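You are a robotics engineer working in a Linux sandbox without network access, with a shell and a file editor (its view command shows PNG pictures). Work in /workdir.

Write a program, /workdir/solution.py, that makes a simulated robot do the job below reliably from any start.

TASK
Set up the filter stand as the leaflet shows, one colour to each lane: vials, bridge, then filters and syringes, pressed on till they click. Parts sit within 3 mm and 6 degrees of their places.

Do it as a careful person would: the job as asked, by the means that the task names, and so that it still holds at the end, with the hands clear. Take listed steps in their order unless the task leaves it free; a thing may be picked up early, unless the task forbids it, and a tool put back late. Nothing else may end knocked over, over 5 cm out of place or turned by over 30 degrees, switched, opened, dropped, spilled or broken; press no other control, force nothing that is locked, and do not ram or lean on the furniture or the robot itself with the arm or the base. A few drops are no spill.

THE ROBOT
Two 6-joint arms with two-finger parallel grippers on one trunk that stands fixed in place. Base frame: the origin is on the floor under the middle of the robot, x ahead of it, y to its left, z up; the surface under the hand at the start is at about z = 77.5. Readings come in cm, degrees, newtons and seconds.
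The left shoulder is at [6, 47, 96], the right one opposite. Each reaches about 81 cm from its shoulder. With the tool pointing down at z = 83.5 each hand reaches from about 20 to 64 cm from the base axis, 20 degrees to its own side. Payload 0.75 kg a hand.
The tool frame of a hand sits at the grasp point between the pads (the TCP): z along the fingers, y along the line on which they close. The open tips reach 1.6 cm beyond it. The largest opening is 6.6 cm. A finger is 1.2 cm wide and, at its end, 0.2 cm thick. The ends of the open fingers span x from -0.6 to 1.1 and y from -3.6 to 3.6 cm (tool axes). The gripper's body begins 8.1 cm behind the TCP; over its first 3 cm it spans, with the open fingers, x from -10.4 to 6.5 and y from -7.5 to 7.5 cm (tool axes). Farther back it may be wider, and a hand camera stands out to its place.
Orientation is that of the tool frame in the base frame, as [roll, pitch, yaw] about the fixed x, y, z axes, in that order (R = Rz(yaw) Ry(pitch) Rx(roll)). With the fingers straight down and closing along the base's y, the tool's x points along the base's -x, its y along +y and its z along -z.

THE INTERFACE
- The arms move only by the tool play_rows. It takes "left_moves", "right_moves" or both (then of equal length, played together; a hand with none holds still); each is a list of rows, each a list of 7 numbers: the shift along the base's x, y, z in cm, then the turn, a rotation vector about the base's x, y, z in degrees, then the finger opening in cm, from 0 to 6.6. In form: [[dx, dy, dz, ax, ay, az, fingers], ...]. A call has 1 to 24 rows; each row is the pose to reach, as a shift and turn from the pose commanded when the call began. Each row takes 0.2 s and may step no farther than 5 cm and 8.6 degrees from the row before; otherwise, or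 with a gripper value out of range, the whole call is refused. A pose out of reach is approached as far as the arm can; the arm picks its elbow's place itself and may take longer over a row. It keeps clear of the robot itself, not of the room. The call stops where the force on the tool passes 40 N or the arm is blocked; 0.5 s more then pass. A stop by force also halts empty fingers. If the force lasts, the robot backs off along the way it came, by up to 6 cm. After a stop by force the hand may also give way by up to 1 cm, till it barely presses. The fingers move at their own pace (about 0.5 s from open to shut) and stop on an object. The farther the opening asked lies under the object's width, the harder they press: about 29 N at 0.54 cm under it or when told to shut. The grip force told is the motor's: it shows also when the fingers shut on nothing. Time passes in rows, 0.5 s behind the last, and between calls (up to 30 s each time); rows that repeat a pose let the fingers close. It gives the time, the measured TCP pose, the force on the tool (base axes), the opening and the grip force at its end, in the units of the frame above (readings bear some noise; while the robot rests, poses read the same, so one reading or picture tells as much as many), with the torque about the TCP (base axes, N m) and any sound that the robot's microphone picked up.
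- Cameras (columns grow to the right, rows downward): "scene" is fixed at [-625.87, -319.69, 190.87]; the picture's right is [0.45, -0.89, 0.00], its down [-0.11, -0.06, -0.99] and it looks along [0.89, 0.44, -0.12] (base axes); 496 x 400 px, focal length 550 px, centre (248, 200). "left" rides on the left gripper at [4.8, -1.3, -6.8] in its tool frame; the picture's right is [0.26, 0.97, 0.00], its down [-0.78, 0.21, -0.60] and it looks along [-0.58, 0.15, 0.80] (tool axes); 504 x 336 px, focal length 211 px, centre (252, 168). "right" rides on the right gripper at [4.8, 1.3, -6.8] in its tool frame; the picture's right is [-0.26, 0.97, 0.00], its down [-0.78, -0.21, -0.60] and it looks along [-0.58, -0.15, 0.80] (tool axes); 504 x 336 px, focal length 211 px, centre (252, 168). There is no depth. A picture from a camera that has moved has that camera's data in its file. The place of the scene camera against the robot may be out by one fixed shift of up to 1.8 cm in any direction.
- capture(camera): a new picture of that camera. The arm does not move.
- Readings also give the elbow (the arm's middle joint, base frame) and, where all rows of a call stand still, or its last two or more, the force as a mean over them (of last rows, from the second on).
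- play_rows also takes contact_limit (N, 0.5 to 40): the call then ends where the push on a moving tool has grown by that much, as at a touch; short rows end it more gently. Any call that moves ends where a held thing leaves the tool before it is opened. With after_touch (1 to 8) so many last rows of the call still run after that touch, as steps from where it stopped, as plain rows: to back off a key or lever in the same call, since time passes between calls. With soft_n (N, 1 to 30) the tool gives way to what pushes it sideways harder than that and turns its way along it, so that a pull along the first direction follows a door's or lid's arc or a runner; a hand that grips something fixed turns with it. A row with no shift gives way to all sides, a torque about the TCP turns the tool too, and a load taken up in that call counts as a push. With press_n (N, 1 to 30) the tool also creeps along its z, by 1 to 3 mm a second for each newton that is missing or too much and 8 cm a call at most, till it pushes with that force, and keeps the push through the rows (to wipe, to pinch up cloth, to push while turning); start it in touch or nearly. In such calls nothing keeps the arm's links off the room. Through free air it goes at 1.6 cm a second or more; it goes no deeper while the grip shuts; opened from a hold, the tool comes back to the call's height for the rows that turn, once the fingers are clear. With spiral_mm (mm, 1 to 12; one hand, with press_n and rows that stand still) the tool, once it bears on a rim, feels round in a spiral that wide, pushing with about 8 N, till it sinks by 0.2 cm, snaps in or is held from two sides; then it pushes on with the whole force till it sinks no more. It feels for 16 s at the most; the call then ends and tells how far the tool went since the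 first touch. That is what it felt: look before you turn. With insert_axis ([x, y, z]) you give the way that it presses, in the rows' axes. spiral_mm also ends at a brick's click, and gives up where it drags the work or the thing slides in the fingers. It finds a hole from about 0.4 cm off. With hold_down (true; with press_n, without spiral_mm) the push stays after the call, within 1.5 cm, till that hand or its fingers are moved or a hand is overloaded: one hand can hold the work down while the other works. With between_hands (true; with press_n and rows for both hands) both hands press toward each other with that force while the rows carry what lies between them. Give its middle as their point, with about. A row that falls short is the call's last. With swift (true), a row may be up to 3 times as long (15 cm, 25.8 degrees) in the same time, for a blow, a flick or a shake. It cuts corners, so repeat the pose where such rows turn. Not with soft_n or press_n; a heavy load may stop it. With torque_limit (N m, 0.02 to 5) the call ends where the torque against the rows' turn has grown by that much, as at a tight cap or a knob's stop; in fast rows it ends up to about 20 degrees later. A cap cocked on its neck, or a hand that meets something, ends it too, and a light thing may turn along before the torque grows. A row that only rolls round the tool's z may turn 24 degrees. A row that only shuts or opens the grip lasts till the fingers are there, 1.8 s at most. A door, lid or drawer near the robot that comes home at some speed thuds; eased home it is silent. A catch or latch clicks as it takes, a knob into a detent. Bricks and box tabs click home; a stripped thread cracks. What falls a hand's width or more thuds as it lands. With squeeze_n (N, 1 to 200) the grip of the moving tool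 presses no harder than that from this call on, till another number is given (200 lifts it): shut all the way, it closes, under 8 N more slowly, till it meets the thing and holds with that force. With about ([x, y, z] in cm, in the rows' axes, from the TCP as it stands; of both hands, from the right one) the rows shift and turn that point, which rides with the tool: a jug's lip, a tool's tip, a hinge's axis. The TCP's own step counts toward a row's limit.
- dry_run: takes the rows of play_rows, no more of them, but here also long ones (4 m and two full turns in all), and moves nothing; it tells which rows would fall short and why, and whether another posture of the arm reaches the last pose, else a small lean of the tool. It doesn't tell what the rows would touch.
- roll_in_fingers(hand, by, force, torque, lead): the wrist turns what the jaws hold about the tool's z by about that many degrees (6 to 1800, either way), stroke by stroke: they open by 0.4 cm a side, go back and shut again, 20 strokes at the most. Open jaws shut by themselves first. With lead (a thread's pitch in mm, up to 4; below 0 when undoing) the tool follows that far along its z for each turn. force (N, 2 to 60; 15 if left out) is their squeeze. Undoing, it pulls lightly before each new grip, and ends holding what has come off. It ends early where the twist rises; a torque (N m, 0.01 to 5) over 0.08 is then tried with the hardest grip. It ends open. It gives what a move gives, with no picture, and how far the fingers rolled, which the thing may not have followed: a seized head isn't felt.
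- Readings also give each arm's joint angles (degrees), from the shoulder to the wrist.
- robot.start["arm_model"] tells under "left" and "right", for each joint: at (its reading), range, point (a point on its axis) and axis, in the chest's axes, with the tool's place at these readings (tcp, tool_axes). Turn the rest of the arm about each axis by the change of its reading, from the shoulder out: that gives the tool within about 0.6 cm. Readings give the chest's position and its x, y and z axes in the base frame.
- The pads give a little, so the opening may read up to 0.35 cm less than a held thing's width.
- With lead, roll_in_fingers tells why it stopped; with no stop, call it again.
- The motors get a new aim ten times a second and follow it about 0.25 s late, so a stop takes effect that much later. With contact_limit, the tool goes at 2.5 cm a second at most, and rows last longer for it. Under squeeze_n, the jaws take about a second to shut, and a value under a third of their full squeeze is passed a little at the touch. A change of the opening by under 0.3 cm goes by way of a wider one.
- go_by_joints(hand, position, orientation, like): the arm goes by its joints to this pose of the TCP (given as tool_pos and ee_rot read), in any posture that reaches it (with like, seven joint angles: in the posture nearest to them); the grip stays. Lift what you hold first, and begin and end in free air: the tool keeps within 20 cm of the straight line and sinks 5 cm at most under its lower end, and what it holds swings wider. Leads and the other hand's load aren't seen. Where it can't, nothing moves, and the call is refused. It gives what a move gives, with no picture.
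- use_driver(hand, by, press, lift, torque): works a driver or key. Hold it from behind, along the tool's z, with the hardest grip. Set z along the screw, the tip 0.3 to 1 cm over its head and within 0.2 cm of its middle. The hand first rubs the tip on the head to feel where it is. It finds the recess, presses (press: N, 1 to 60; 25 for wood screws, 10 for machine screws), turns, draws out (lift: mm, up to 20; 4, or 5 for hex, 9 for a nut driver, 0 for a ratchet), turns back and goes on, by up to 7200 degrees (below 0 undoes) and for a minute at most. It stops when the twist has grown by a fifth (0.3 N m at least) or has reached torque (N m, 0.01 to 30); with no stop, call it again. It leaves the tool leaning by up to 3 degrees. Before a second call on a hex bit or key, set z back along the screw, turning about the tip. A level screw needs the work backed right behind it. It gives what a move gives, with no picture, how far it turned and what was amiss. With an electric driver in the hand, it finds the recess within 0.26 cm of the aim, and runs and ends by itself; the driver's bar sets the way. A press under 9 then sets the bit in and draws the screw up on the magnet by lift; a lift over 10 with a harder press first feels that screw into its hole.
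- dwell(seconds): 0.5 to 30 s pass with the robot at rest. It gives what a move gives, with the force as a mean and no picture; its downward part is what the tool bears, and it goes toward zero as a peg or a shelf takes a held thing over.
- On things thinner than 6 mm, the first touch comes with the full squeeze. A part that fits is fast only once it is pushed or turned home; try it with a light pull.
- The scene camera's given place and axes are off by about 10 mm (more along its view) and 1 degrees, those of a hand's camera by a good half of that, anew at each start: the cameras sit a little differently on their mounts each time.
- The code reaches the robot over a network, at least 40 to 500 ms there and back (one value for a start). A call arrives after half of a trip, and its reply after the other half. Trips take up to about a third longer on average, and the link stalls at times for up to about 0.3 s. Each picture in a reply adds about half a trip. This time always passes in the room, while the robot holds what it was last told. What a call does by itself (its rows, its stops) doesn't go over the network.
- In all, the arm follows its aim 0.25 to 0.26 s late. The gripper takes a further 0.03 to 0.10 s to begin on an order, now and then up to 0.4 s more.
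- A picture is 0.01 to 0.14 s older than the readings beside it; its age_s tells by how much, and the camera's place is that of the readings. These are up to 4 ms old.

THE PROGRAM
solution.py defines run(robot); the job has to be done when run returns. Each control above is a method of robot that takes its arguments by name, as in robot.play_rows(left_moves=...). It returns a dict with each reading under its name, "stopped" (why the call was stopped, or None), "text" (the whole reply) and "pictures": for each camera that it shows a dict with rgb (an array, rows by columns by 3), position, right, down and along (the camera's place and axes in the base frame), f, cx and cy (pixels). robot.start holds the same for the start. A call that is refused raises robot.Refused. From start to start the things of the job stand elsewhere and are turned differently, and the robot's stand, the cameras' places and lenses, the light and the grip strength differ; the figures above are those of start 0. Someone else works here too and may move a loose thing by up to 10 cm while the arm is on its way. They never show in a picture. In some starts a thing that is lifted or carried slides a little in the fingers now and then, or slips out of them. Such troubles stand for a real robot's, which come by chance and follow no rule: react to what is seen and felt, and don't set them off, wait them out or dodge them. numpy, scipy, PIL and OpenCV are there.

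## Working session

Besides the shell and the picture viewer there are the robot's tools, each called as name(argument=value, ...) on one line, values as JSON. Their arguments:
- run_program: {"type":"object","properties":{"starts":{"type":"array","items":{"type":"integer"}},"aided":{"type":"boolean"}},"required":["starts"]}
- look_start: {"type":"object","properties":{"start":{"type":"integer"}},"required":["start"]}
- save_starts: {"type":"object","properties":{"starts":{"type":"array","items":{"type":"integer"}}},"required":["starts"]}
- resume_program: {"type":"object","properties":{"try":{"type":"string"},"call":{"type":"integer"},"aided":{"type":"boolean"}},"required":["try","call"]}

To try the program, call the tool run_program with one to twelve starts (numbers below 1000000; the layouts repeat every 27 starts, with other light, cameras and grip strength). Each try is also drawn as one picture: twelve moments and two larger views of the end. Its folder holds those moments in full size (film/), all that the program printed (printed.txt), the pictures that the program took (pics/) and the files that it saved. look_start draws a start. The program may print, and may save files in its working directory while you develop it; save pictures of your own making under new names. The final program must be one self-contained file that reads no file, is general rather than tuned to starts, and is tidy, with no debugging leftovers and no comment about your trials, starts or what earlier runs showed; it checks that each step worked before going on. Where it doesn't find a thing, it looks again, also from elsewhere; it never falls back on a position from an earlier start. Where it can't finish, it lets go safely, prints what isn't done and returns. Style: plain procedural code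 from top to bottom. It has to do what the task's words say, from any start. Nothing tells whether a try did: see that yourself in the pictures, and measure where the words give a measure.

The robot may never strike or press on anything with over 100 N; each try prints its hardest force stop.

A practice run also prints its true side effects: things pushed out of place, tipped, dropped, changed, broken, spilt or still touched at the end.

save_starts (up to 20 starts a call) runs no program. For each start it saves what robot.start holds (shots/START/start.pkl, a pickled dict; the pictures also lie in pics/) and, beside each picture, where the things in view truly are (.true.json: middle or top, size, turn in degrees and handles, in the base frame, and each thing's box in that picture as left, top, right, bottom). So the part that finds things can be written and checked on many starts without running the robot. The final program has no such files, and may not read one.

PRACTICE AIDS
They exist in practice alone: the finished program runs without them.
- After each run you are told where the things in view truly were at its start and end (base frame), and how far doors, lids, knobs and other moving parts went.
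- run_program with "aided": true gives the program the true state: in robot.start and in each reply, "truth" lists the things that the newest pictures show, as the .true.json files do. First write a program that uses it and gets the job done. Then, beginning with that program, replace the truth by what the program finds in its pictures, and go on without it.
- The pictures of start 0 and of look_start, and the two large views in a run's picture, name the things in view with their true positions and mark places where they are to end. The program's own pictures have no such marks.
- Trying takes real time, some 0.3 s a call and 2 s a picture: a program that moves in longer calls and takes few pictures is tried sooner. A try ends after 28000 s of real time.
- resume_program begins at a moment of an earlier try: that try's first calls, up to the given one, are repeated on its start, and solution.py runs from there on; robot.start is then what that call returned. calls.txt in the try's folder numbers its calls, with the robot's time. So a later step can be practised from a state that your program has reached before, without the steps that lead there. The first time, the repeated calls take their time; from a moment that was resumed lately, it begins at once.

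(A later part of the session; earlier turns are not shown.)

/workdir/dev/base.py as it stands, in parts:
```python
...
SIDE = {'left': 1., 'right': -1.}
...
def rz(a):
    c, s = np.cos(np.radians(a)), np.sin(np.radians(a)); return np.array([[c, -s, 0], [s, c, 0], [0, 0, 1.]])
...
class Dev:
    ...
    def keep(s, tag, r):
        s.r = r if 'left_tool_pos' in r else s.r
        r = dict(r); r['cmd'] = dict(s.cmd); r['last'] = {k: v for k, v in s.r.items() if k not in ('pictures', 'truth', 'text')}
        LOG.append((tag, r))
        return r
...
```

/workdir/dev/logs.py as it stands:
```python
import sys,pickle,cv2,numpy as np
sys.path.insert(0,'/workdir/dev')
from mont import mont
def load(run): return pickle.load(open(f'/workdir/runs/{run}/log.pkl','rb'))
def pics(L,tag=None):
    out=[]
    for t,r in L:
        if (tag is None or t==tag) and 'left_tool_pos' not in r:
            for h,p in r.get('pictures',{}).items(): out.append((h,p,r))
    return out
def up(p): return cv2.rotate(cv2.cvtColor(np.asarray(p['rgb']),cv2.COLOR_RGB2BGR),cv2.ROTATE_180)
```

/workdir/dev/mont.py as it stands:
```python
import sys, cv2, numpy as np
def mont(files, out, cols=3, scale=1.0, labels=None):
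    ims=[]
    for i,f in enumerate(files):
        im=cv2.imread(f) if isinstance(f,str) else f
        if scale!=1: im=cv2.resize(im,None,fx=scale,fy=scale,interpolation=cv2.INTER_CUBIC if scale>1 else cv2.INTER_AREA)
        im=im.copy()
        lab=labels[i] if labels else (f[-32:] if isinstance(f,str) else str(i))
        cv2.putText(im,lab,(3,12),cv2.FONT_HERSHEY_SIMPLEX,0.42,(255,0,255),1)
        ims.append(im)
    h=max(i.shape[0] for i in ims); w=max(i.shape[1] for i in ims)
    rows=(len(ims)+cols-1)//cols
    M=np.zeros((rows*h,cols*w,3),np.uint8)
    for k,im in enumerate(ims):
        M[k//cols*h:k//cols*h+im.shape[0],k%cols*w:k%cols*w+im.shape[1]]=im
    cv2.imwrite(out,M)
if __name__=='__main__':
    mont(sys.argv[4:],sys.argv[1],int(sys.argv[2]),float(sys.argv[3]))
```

View /workdir/view/a.png

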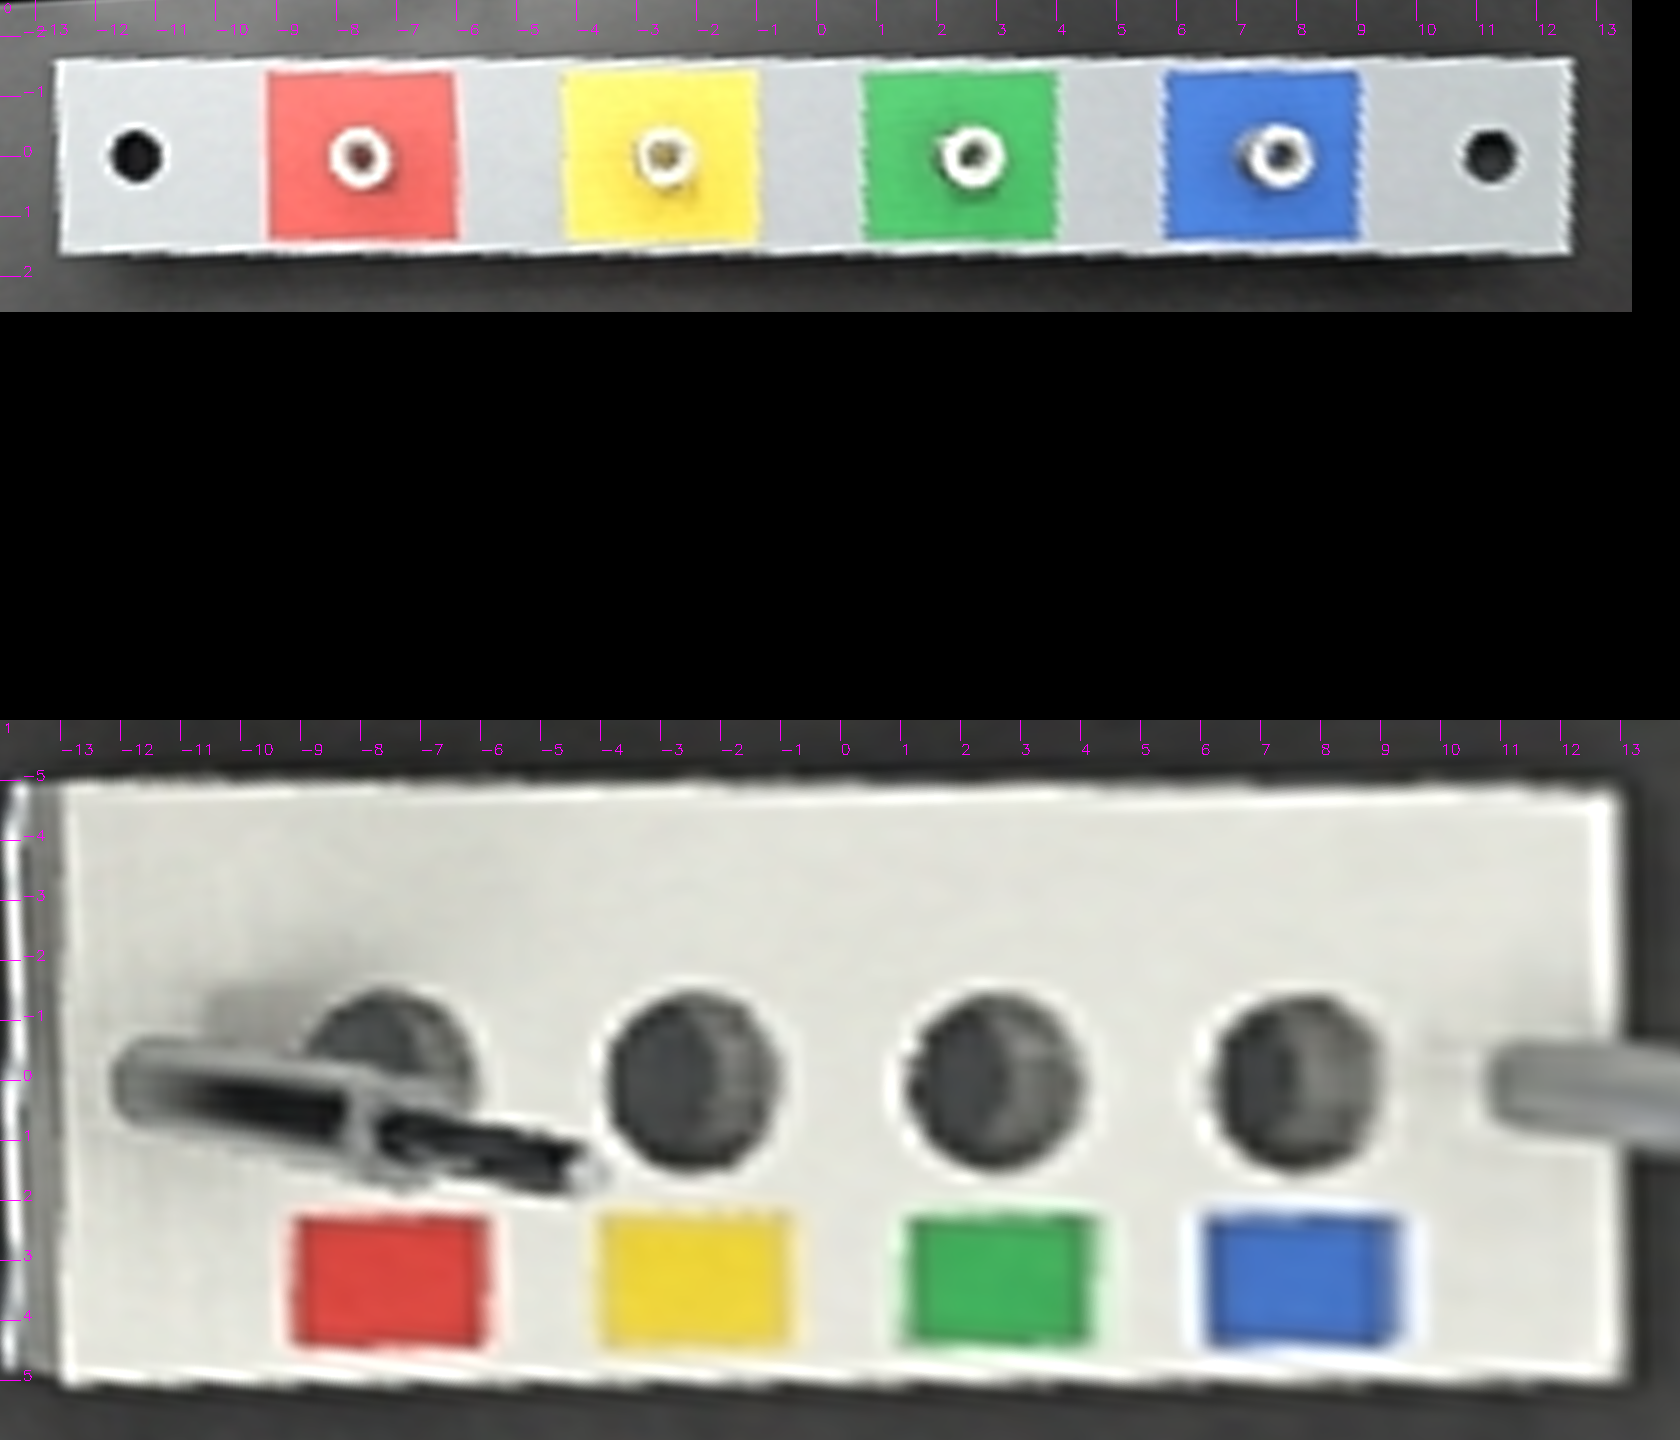

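View /workdir/view/b.png

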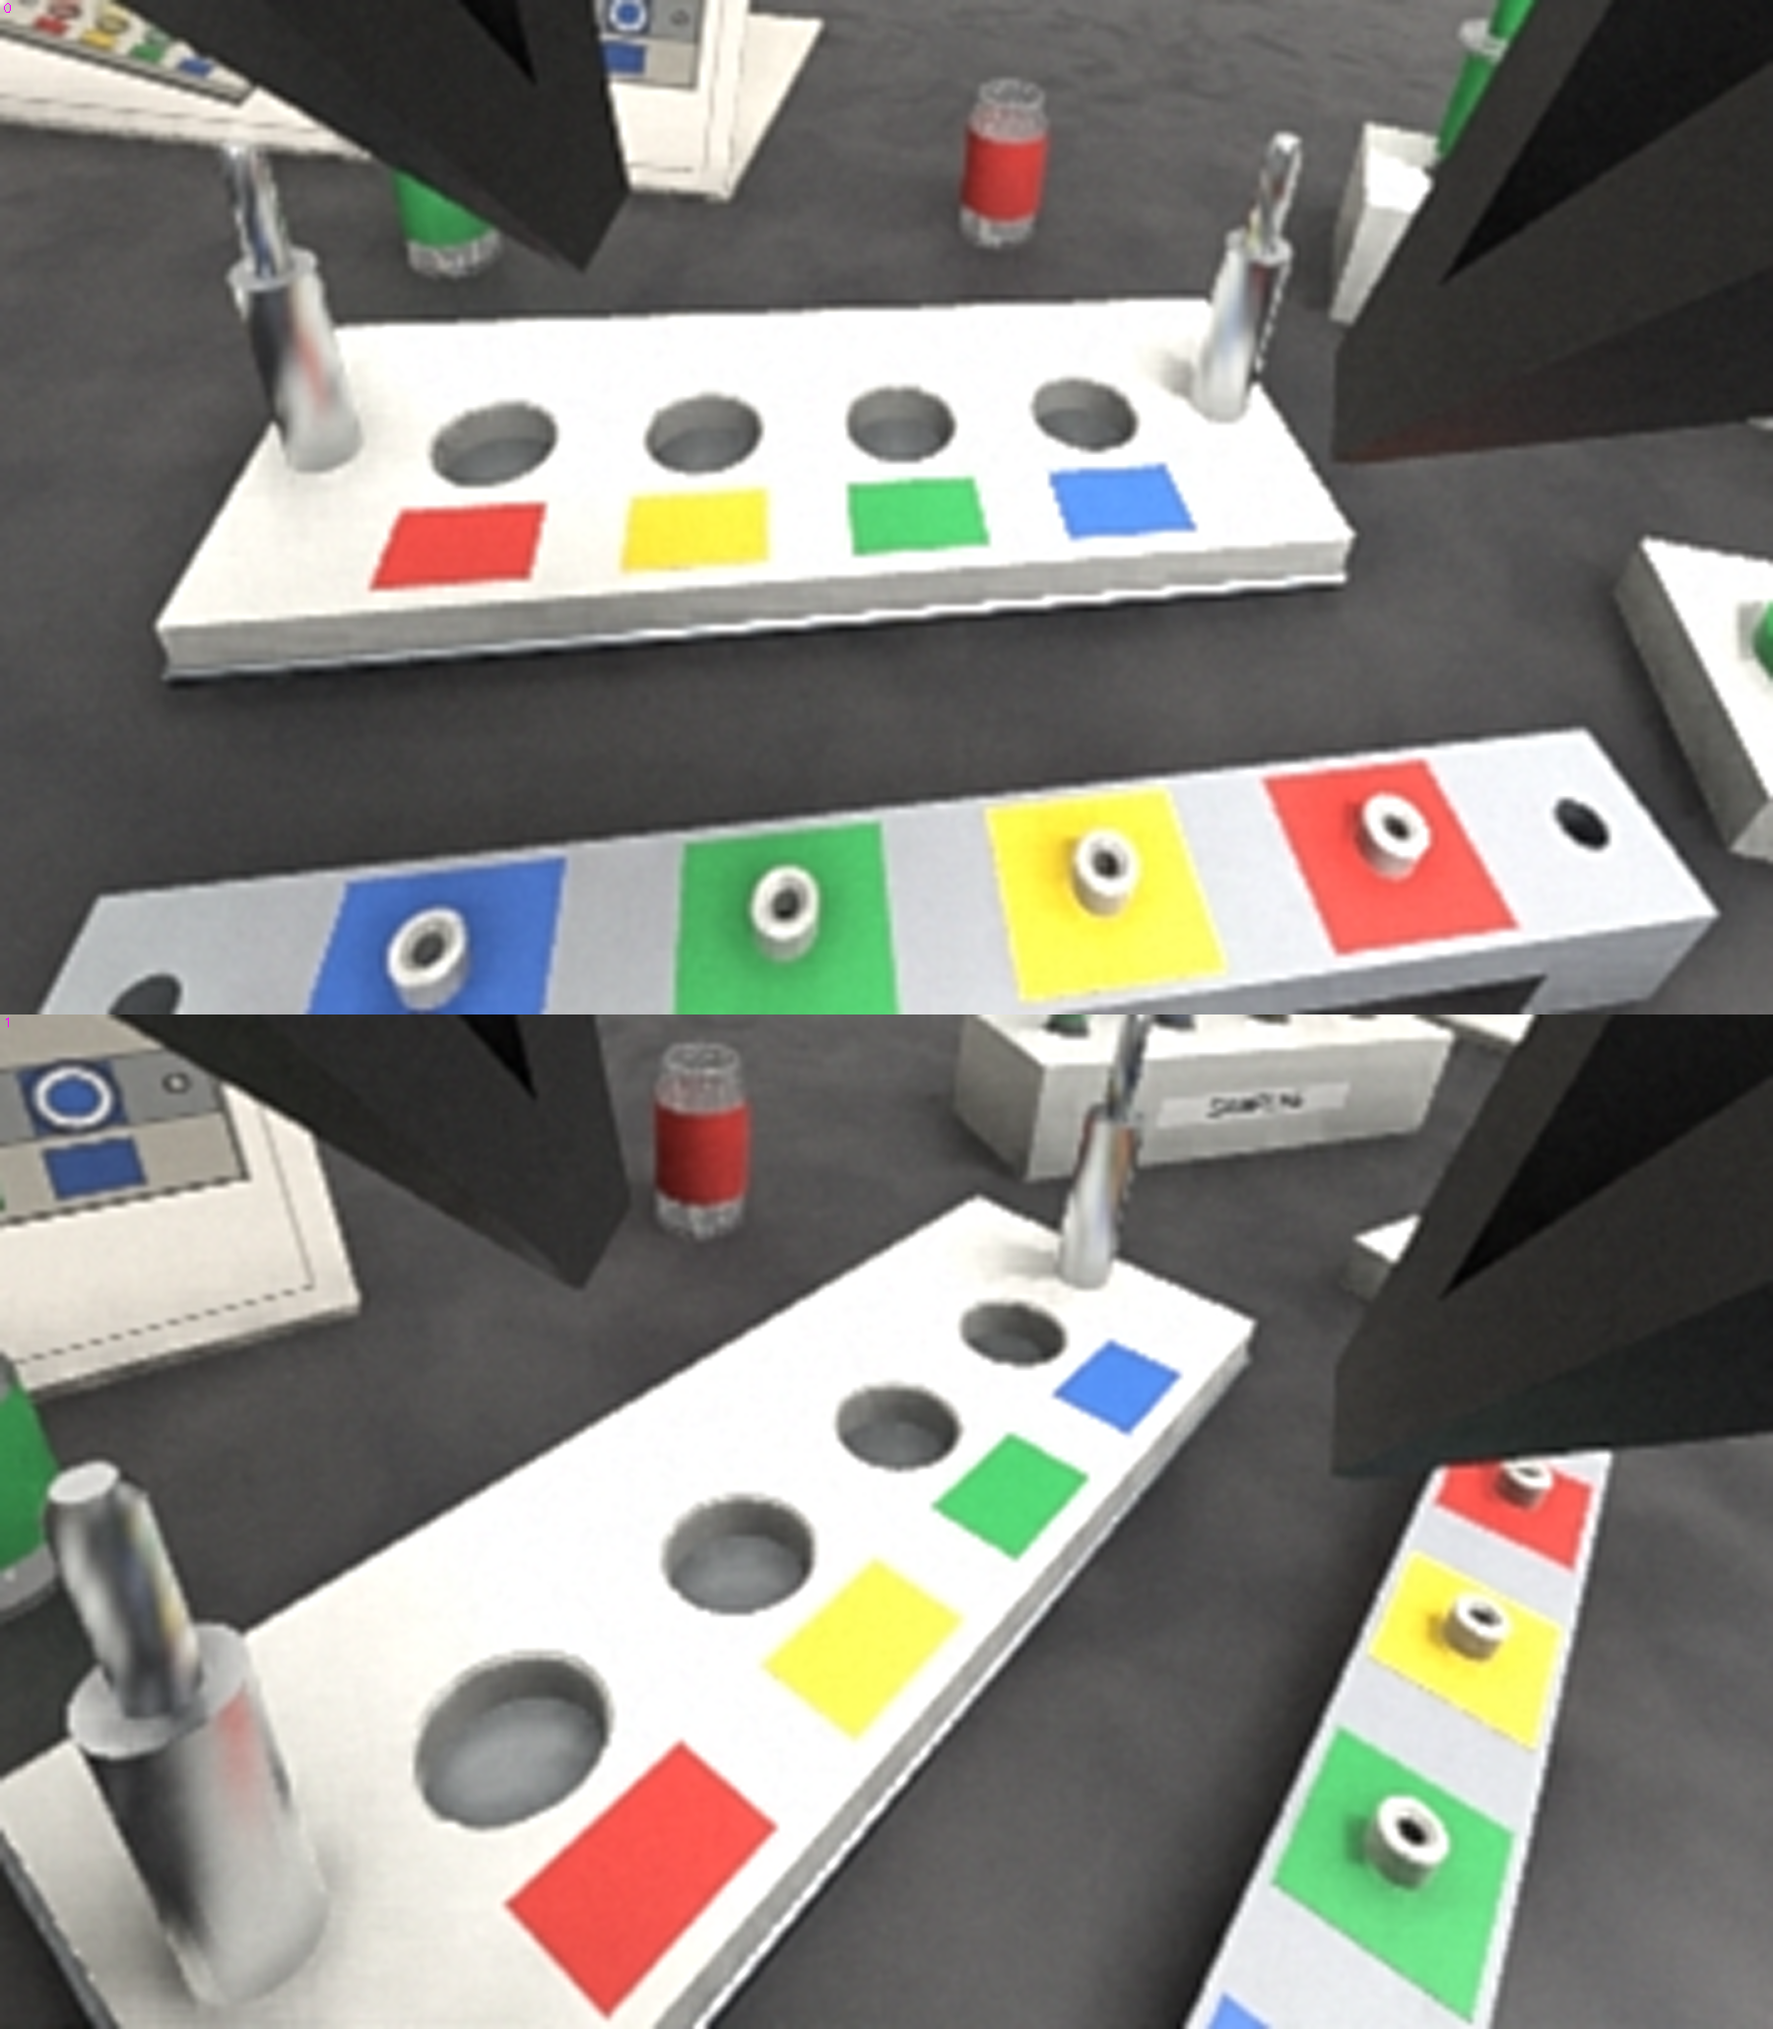

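```bash
cd /workdir; cat > dev/ba.py <<'E'
import sys; sys.path.insert(0,'/workdir/dev')
from logs import *
from base import *
np.set_printoptions(precision=3, suppress=True, linewidth=200)
CH=np.array([[1,-.5,-.5],[.5,.5,-1],[-.5,1,-.5],[-.6,-.4,1],[1/3,1/3,1/3],[-1/3,-1/3,-1/3]],np.float32)
def seg(a,b,n,inward,kind):
    t=(np.arange(n)+.5)/n; t=.12+.76*t; a=np.array(a,float); b=np.array(b,float)
    return a+t[:,None]*(b-a), np.tile((b-a)/np.linalg.norm(b-a),(n,1)), np.tile(inward,(n,1)).astype(float), np.full(n,kind)
def rect(x0,x1,y0,y1,z,kind,n=6,m=None):
    m=m or n
    return [seg([x0,y0,z],[x1,y0,z],n,[0,1,0],kind),seg([x0,y1,z],[x1,y1,z],n,[0,-1,0],kind),seg([x0,y0,z],[x0,y1,z],m,[1,0,0],kind),seg([x1,y0,z],[x1,y1,z],m,[-1,0,0],kind)]
def circ(c,r,n,kind):
    a=np.arange(n)*2*np.pi/n; u=np.c_[np.cos(a),np.sin(a),0*a]
    return np.array(c)+r*u, np.c_[-u[:,1],u[:,0],0*a], -u, np.full(n,kind)
def cat(l): return [np.concatenate(x) for x in zip(*l)]
def xf(m,R,t): return [m[0]@R.T+t,m[1]@R.T,m[2]@R.T,m[3]]
def campose(p): return np.array([p['right'],p['down'],p['along']]).T, np.array(p['position'],float)
def orth(R): return Rot.from_matrix(R).as_matrix()
def proj(X,R,c,K):
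    Y=(X-c)@R; z=np.maximum(Y[:,2:],.5); u=Y[:,:2]/z
    u=u*(1+K[3]*(u**2).sum(1,keepdims=True))
    return u*K[0]+K[1:3]
def measure(img,m,R,c,K,W,thr=6):
    P,T,I,kind=m
    u=proj(P,R,c,K); t=proj(P+.01*T,R,c,K)-u; i=proj(P+.01*I,R,c,K)-u
    n=np.c_[t[:,1],-t[:,0]]; n/=np.linalg.norm(n,axis=1,keepdims=True)+1e-12; n*=-np.sign((n*i).sum(1))[:,None]
    s=np.arange(-W-1.5,W+1.51,.5); pts=(u[:,None]+n[:,None]*s[None,:,None]).astype(np.float32)
    tt=np.c_[-n[:,1],n[:,0]].astype(np.float32)
    pr=sum(cv2.remap(img,pts[...,0]+k*tt[:,:1],pts[...,1]+k*tt[:,1:],cv2.INTER_CUBIC) for k in(-.7,0,.7))/3
    sc=np.einsum('nsk,nk->ns',pr,CH[kind])
    g=(sc[:,:-4]+sc[:,1:-3]*2-sc[:,3:-1]*2-sc[:,4:])/4; sg=s[2:-2]
    j=np.argmax((g*np.exp(-.5*(sg/(W+.5))**2))[:,1:-1],1)+1; k=np.arange(len(j))
    a,b,d=g[k,j-1],g[k,j],g[k,j+1]
    off=np.clip(.5*(a-d)/np.minimum(a-2*b+d,-1e-6),-1,1)
    e=u+n*(sg[j]+.5*off)[:,None]
    ok=(b>thr)&(b>=a)&(b>=d)&(u[:,0]>4)&(u[:,0]<499)&(u[:,1]>4)&(u[:,1]<331)&(((P-c)@R)[:,2]>1)
    return e,n,ok
def pert(R,c,x): return Rot.from_rotvec(x[:3]).as_matrix()@R, c+x[3:]
G0=dict(sa=12.9,sb=4.9,sz=1.8,pw=1.6,py0=-4.4,py1=-2.2,wr=1.48,pitch=5.,bz=3.0,bw=1.6,bh=1.4,hx=11.3,hr=.45,ba=12.6,bb=1.6,por=.52,poz=3.6,pir=.25)
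def model(g,Ts,Tb,c):
    S=[];B=[];ids=[]
    for k in range(4):
        x=(k-1.5)*g['pitch']
        S+=rect(x-g['pw'],x+g['pw'],g['py0'],g['py1'],g['sz'],k); S.append(circ([x,0,g['sz']],g['wr'],20,5))
        B+=rect(x-g['bw'],x+g['bw'],-g['bh'],g['bh'],g['bz'],k); B.append(circ([x,0,g['poz']],g['pir'],8,5))
    for sg in(-1,1): B.append(circ([sg*g['hx'],0,g['bz']],g['hr'],12,5))
    cs=Ts[0].T@(c-Ts[1]); cb=Tb[0].T@(c-Tb[1])
    S+=[e for e in rect(-g['sa'],g['sa'],-g['sb'],g['sb'],g['sz'],4,24,10)]
    B+=[e for e in rect(-g['ba'],g['ba'],-g['bb'],g['bb'],g['bz'],4,24,4)]
    return cat([xf(cat(S),*Ts),xf(cat(B),*Tb)])
def blobs(rgb):
    f=cv2.GaussianBlur(rgb.astype(np.float32),(0,0),.7); hsv=cv2.cvtColor(f/255,cv2.COLOR_RGB2HSV); H,S,V=hsv[...,0],hsv[...,1],hsv[...,2]
    ok=(S>.35)&(S*V>.13); out=[]
    for k,m in enumerate([(H<20)|(H>335),(H>35)&(H<70),(H>100)&(H<165),(H>195)&(H<235)]):
        n,l,st,ce=cv2.connectedComponentsWithStats((m&ok).astype(np.uint8))
        out.append(np.array([ce[i] for i in range(1,n) if st[i,4]>25]).reshape(-1,2))
    return out
def init(v,Ts,Tb):
    X=np.array([Ts[0]@[(k-1.5)*5,-3.3,1.8]+Ts[1] for k in range(4)]+[Tb[0]@[(k-1.5)*5,0,3]+Tb[1] for k in range(4)])
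    bl=blobs(v['rgb']); u=proj(X,v['R'],v['c'],v['K']); best=(-1,None)
    for i in range(8):
        for b in bl[i%4]:
            d=b-u[i]
            if np.linalg.norm(d)>45: continue
            sc=sum(np.exp(-np.min(((bl[j%4]-u[j]-d)**2).sum(1))/100) for j in range(8) if len(bl[j%4]))
            if sc>best[0]: best=(sc,d)
    d=best[1]; pairs=[(j,bl[j%4][np.argmin(((bl[j%4]-u[j]-d)**2).sum(1))]) for j in range(8) if len(bl[j%4]) and np.min(((bl[j%4]-u[j]-d)**2).sum(1))<200]
    from scipy.optimize import least_squares
    j=[p[0] for p in pairs]; b=np.array([p[1] for p in pairs])
    x=least_squares(lambda x:np.r_[(proj(X[j],*pert(v['R'],v['c'],x),v['K'])-b).ravel()/1.5,x[:3]/.06,x[3:]/1.],np.zeros(6),loss='soft_l1').x
    v['R'],v['c']=pert(v['R'],v['c'],x)
def draw(v,m,s=3):
    im=cv2.resize(cv2.cvtColor(v['rgb'],cv2.COLOR_RGB2BGR),None,fx=s,fy=s,interpolation=cv2.INTER_CUBIC)
    for p in proj(m[0],v['R'],v['c'],v['K']): 
        if np.abs(p).max()<2000: cv2.circle(im,(int((p[0]+.5)*s),int((p[1]+.5)*s)),1,(255,0,255),-1)
    return cv2.rotate(im,cv2.ROTATE_180)
if __name__=='__main__':
    runs=sys.argv[1:]
    V=[];par=dict(G0); truth={}
    for run in runs:
        L=load(run); T={t['name']:t for t in L[0][1]['truth']}; truth[run]=T
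        b=T['port bridge']; par.update({run+'bx':b['centre'][0],run+'by':b['centre'][1],run+'byaw':b['yaw']})
        for h in SIDE: par.update({run+h+'f':211.1,run+h+'cx':251.5,run+h+'cy':167.5,run+h+'k':0.})
        for h,p,r in pics(L,'cal'):
            R,c=campose(p); V.append(dict(run=run,h=h,rgb=p['rgb'],img=p['rgb'].astype(np.float32),R=orth(R),c=c,R0=orth(R),c0=c.copy(),last=r['last'],cmd=r['cmd'][h]))
    def setup(v,par):
        run=v['run'];s=truth[run]['filter stand']
        Ts=(rz(s['yaw']),np.r_[s['centre'][:2],77.5]);Tb=(rz(par[run+'byaw']),np.array([par[run+'bx'],par[run+'by'],77.5]))
        return Ts,Tb,np.array([par[run+v['h']+k] for k in('f','cx','cy','k')])
    for v in V:
        Ts,Tb,v['K']=setup(v,par); init(v,Ts,Tb)
    for it in range(14):
        free=[k for k in par if k not in('pitch','bz')] if it>3 else []
        W=[5,4,3,3,3,3,2,2,2,1.5,1.5,1.5,1.5,1.5][it]; sig=W*.25
        H=np.eye(len(free))*1e-2; gr=np.zeros(len(free)); keep=[]; rs=[]
        for v in V:
            Ts,Tb,v['K']=setup(v,par); m=model(par,Ts,Tb,v['c'])
            e,n,ok=measure(v['img'],m,v['R'],v['c'],v['K'],W); e=e[ok];n=n[ok]
            res=lambda P,R,c,K:((proj(P[ok],R,c,K)-e)*n).sum(1)
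            r0=res(m[0],v['R'],v['c'],v['K']); w=1/(1+(r0/sig)**2)**2; rs.append(r0); v['rms']=np.median(abs(r0)); v['n']=(abs(r0)<.5).sum()
            Jp=np.array([(res(m[0],*pert(v['R'],v['c'],d),v['K'])-r0)/1e-5 for d in np.eye(6)*1e-5]).T
            Jg=np.zeros((len(r0),len(free)))
            for i,k in enumerate(free):
                if k in G0 or k.startswith(v['run']):
                    p2=dict(par);p2[k]+=1e-4; a,b,K=setup(v,p2); Jg[:,i]=(res(model(p2,a,b,v['c'])[0] if k in G0 or k[len(v['run'])]=='b' else m[0],v['R'],v['c'],K)-r0)/1e-4
            A=np.linalg.inv(Jp.T@(Jp*w[:,None])+np.eye(6)*1e-2); B=Jp.T@(Jg*w[:,None]); a=Jp.T@(w*r0)
            H+=Jg.T@(Jg*w[:,None])-B.T@A@B; gr+=Jg.T@(w*r0)-B.T@A@a; keep.append((A,B,a))
        dg=-np.linalg.solve(H,gr) if free else np.zeros(0)
        for k,x in zip(free,dg): par[k]+=x
        for v,(A,B,a) in zip(V,keep): v['R'],v['c']=pert(v['R'],v['c'],-A@(a+B@dg))
        print(it,np.median(abs(np.concatenate(rs))))
    print({k:round(float(x),3) for k,x in par.items()})
    for v in V:
        print(v['run'],v['h'],v['n'],'%.2f'%v['rms'],v['c']-v['c0'],Rot.from_matrix(v['R']@v['R0'].T).as_rotvec(degrees=True))
    pickle.dump((V,par),open('/workdir/dev/ba.pkl','wb'))
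    mont([draw(v,model(par,*setup(v,par)[:2],v['c']),2) for v in (V[2],V[11],V[18],V[-1])],'/workdir/view/a.png',2,1)
E
time python3 dev/ba.py 006_start1 006_start5
```

```text
0 0.9231666475323821
1 0.4769711065967448
2 0.40671996398639076
3 0.39474148301713924
4 0.3837170004786471
5 0.17183621227014495
6 0.1405522823315553
7 0.13118067383487578
8 0.12635326385238574
9 0.11676006763817846
10 0.11159916221930036
11 0.10977939516136663
12 0.10806892066904572
13 0.10722365230200087
{'sa': 12.836, 'sb': 4.821, 'sz': 2.037, 'pw': 1.572, 'py0': -4.258, 'py1': -2.115, 'wr': 1.47, 'pitch': 5.0, 'bz': 3.0, 'bw': 1.592, 'bh': 1.393, 'hx': 11.279, 'hr': 0.407, 'ba': 12.624, 'bb': 1.624, 'por': 0.52, 'poz': 3.654, 'pir': 0.187, '006_start1bx': 40.927, '006_start1by': -3.356, '006_start1byaw': 90.851, '006_start1leftf': 211.17, '006_start1leftcx': 251.783, '006_start1leftcy': 166.968, '006_start1leftk': -0.002, '006_start1rightf': 210.166, '006_start1rightcx': 251.132, '006_start1rightcy': 163.904, '006_start1rightk': 0.002, '006_start5bx': 32.307, '006_start5by': -7.391, '006_start5byaw': -89.823, '006_start5leftf': 209.852, '006_start5leftcx': 251.515, '006_start5leftcy': 164.708, '006_start5leftk': -0.001, '006_start5rightf': 209.853, '006_start5rightcx': 250.935, '006_start5rightcy': 165.423, '006_start5rightk': -0.001}
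006_start1 left 249 0.09 [ 0.277 -0.302 -0.383] [ 1.739 -1.349 -1.038]
006_start1 left 302 0.12 [ 0.271 -0.401 -0.457] [ 2.437 -0.82  -1.218]
006_start1 left 332 0.10 [ 0.237 -0.157 -0.388] [ 1.037 -1.979 -0.702]
006_start1 left 184 0.14 [ 0.181 -0.253 -0.475] [ 1.62  -1.675 -0.742]
006_start1 left 364 0.09 [ 0.281 -0.068 -0.395] [ 1.141 -1.943 -1.037]
006_start1 left 267 0.09 [ 0.26  -0.319 -0.446] [ 2.157 -1.277 -0.433]
006_start1 left 305 0.09 [ 0.201 -0.26  -0.487] [ 2.142 -1.386 -0.874]
006_start1 left 343 0.08 [ 0.235 -0.259 -0.439] [ 2.032 -1.551 -0.164]
006_start1 left 211 0.12 [ 0.209 -0.283 -0.431] [ 1.782 -1.598 -0.686]
006_start1 left 287 0.11 [ 0.246 -0.355 -0.428] [ 2.343 -1.326 -0.642]
006_start1 left 275 0.12 [ 0.14  -0.147 -0.47 ] [ 1.325 -1.945 -0.031]
006_start1 left 295 0.11 [ 0.241 -0.366 -0.483] [ 2.302 -1.003 -1.243]
006_start1 left 209 0.12 [ 0.191 -0.312 -0.469] [ 1.696 -1.617 -0.337]
006_start1 left 360 0.09 [ 0.346 -0.158 -0.393] [ 1.598 -1.42  -1.267]
006_start1 left 274 0.12 [ 0.215 -0.386 -0.463] [ 2.476 -0.934 -1.092]
006_start1 left 264 0.10 [ 0.18  -0.313 -0.483] [ 2.127 -1.472 -0.279]
006_start1 right 262 0.13 [ 0.582  0.427 -1.361] [-1.287 -1.493  2.957]
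006_start1 right 238 0.14 [ 0.489  0.48  -1.577] [-1.04  -1.337  2.321]
006_start1 right 340 0.11 [ 0.51   0.277 -1.142] [-0.796 -0.94   3.57 ]
006_start1 right 276 0.15 [ 0.558  1.005 -1.385] [-1.778 -2.383  2.441]
006_start1 right 274 0.13 [ 0.643  0.766 -1.213] [-1.682 -2.057  2.894]
006_start1 right 266 0.15 [ 0.505  1.074 -1.412] [-1.7   -2.505  2.428]
006_start1 right 184 0.13 [ 0.356  0.135 -1.555] [-0.867 -1.263  2.665]
006_start1 right 242 0.12 [ 0.665  0.513 -1.163] [-1.2   -1.373  3.205]
006_start1 right 175 0.13 [ 0.551  0.988 -1.491] [-1.541 -2.172  2.225]
006_start1 right 131 0.10 [ 0.623  0.699 -1.419] [-1.494 -1.919  2.553]
006_start1 right 251 0.16 [ 0.4    0.393 -1.608] [-1.071 -1.455  2.368]
006_start1 right 146 0.14 [ 0.768  0.596 -1.107] [-1.549 -1.667  2.98 ]
006_start1 right 303 0.10 [ 0.604  0.518 -1.191] [-1.05 -1.34  3.29]
006_start1 right 162 0.12 [ 0.536  0.252 -1.464] [-1.269 -1.083  2.479]
006_start1 right 229 0.15 [ 0.394  0.515 -1.6  ] [-1.231 -1.616  2.228]
006_start1 right 210 0.12 [ 0.441  0.324 -1.52 ] [-1.106 -1.42   2.447]
006_start5 left 248 0.07 [-0.069 -0.853  0.48 ] [-0.167 -3.04  -3.564]
006_start5 left 212 0.09 [-0.039 -0.84   0.087] [-0.073 -2.918 -2.189]
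006_start5 left 267 0.10 [ 0.136 -1.034  0.037] [ 0.382 -2.965 -2.187]
006_start5 left 273 0.10 [ 0.18  -0.833  0.195] [ 0.954 -3.477 -2.837]
006_start5 left 199 0.10 [-0.165 -0.425  0.163] [-0.66  -2.943 -2.92 ]
006_start5 left 334 0.10 [-0.275 -0.478  0.445] [-1.197 -2.611 -3.688]
006_start5 left 217 0.11 [-0.104 -0.557  0.304] [-0.381 -2.85  -3.649]
006_start5 left 353 0.09 [-0.178 -0.457  0.427] [-1.1   -2.508 -3.921]
006_start5 left 254 0.12 [ 0.154 -0.792  0.163] [ 0.361 -3.158 -2.996]
006_start5 left 215 0.08 [-0.014 -0.997  0.19 ] [-0.023 -3.011 -2.355]
006_start5 left 255 0.11 [ 0.096 -0.844  0.187] [ 0.198 -3.209 -3.081]
006_start5 left 300 0.11 [ 0.15  -0.823  0.16 ] [-0.087 -2.985 -2.709]
006_start5 left 232 0.08 [-0.01  -0.541  0.339] [-0.362 -2.807 -3.587]
006_start5 left 220 0.11 [ 0.034 -1.087  0.039] [ 0.357 -3.148 -2.324]
006_start5 left 228 0.11 [-0.094 -0.572  0.1  ] [-0.501 -2.855 -2.3  ]
006_start5 left 265 0.11 [ 0.141 -0.988  0.196] [ 0.417 -3.325 -2.851]
006_start5 right 273 0.10 [0.438 0.257 0.27 ] [ 4.282  4.52  -1.418]
006_start5 right 192 0.09 [ 1.149 -0.413  0.369] [ 2.309  4.739 -2.921]
006_start5 right 112 0.24 [ 1.202 -0.413  0.325] [ 2.989  4.668 -1.881]
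006_start5 right 249 0.09 [0.837 0.159 0.391] [ 3.85   4.179 -2.215]
006_start5 right 193 0.10 [ 0.951 -0.248  0.343] [ 3.752  5.173 -0.687]
006_start5 right 248 0.09 [0.921 0.094 0.496] [ 3.122  4.656 -2.264]
006_start5 right 188 0.11 [ 1.226 -0.683  0.365] [ 2.005  5.099 -2.694]
006_start5 right 179 0.11 [ 1.056 -0.345  0.341] [ 3.458  4.913 -1.548]
006_start5 right 266 0.11 [ 1.039 -0.327  0.422] [ 2.689  5.243 -2.328]
006_start5 right 222 0.08 [ 0.994 -0.389  0.303] [3.972 5.256 0.197]
006_start5 right 286 0.09 [ 0.91  -0.023  0.4  ] [ 3.179  4.92  -2.253]
006_start5 right 305 0.09 [ 0.885 -0.187  0.376] [ 3.173  5.436 -0.489]
006_start5 right 354 0.11 [ 1.138 -0.485  0.406] [ 1.561  5.144 -3.237]
006_start5 right 233 0.11 [ 0.703 -0.08   0.176] [ 4.234  5.049 -0.37 ]
006_start5 right 312 0.11 [0.351 0.363 0.249] [ 4.205  4.285 -2.036]
006_start5 right 281 0.09 [0.949 0.182 0.527] [ 3.334  4.204 -2.658]
real	0m22.440s
user	0m20.939s
sys	0m0.966s
```

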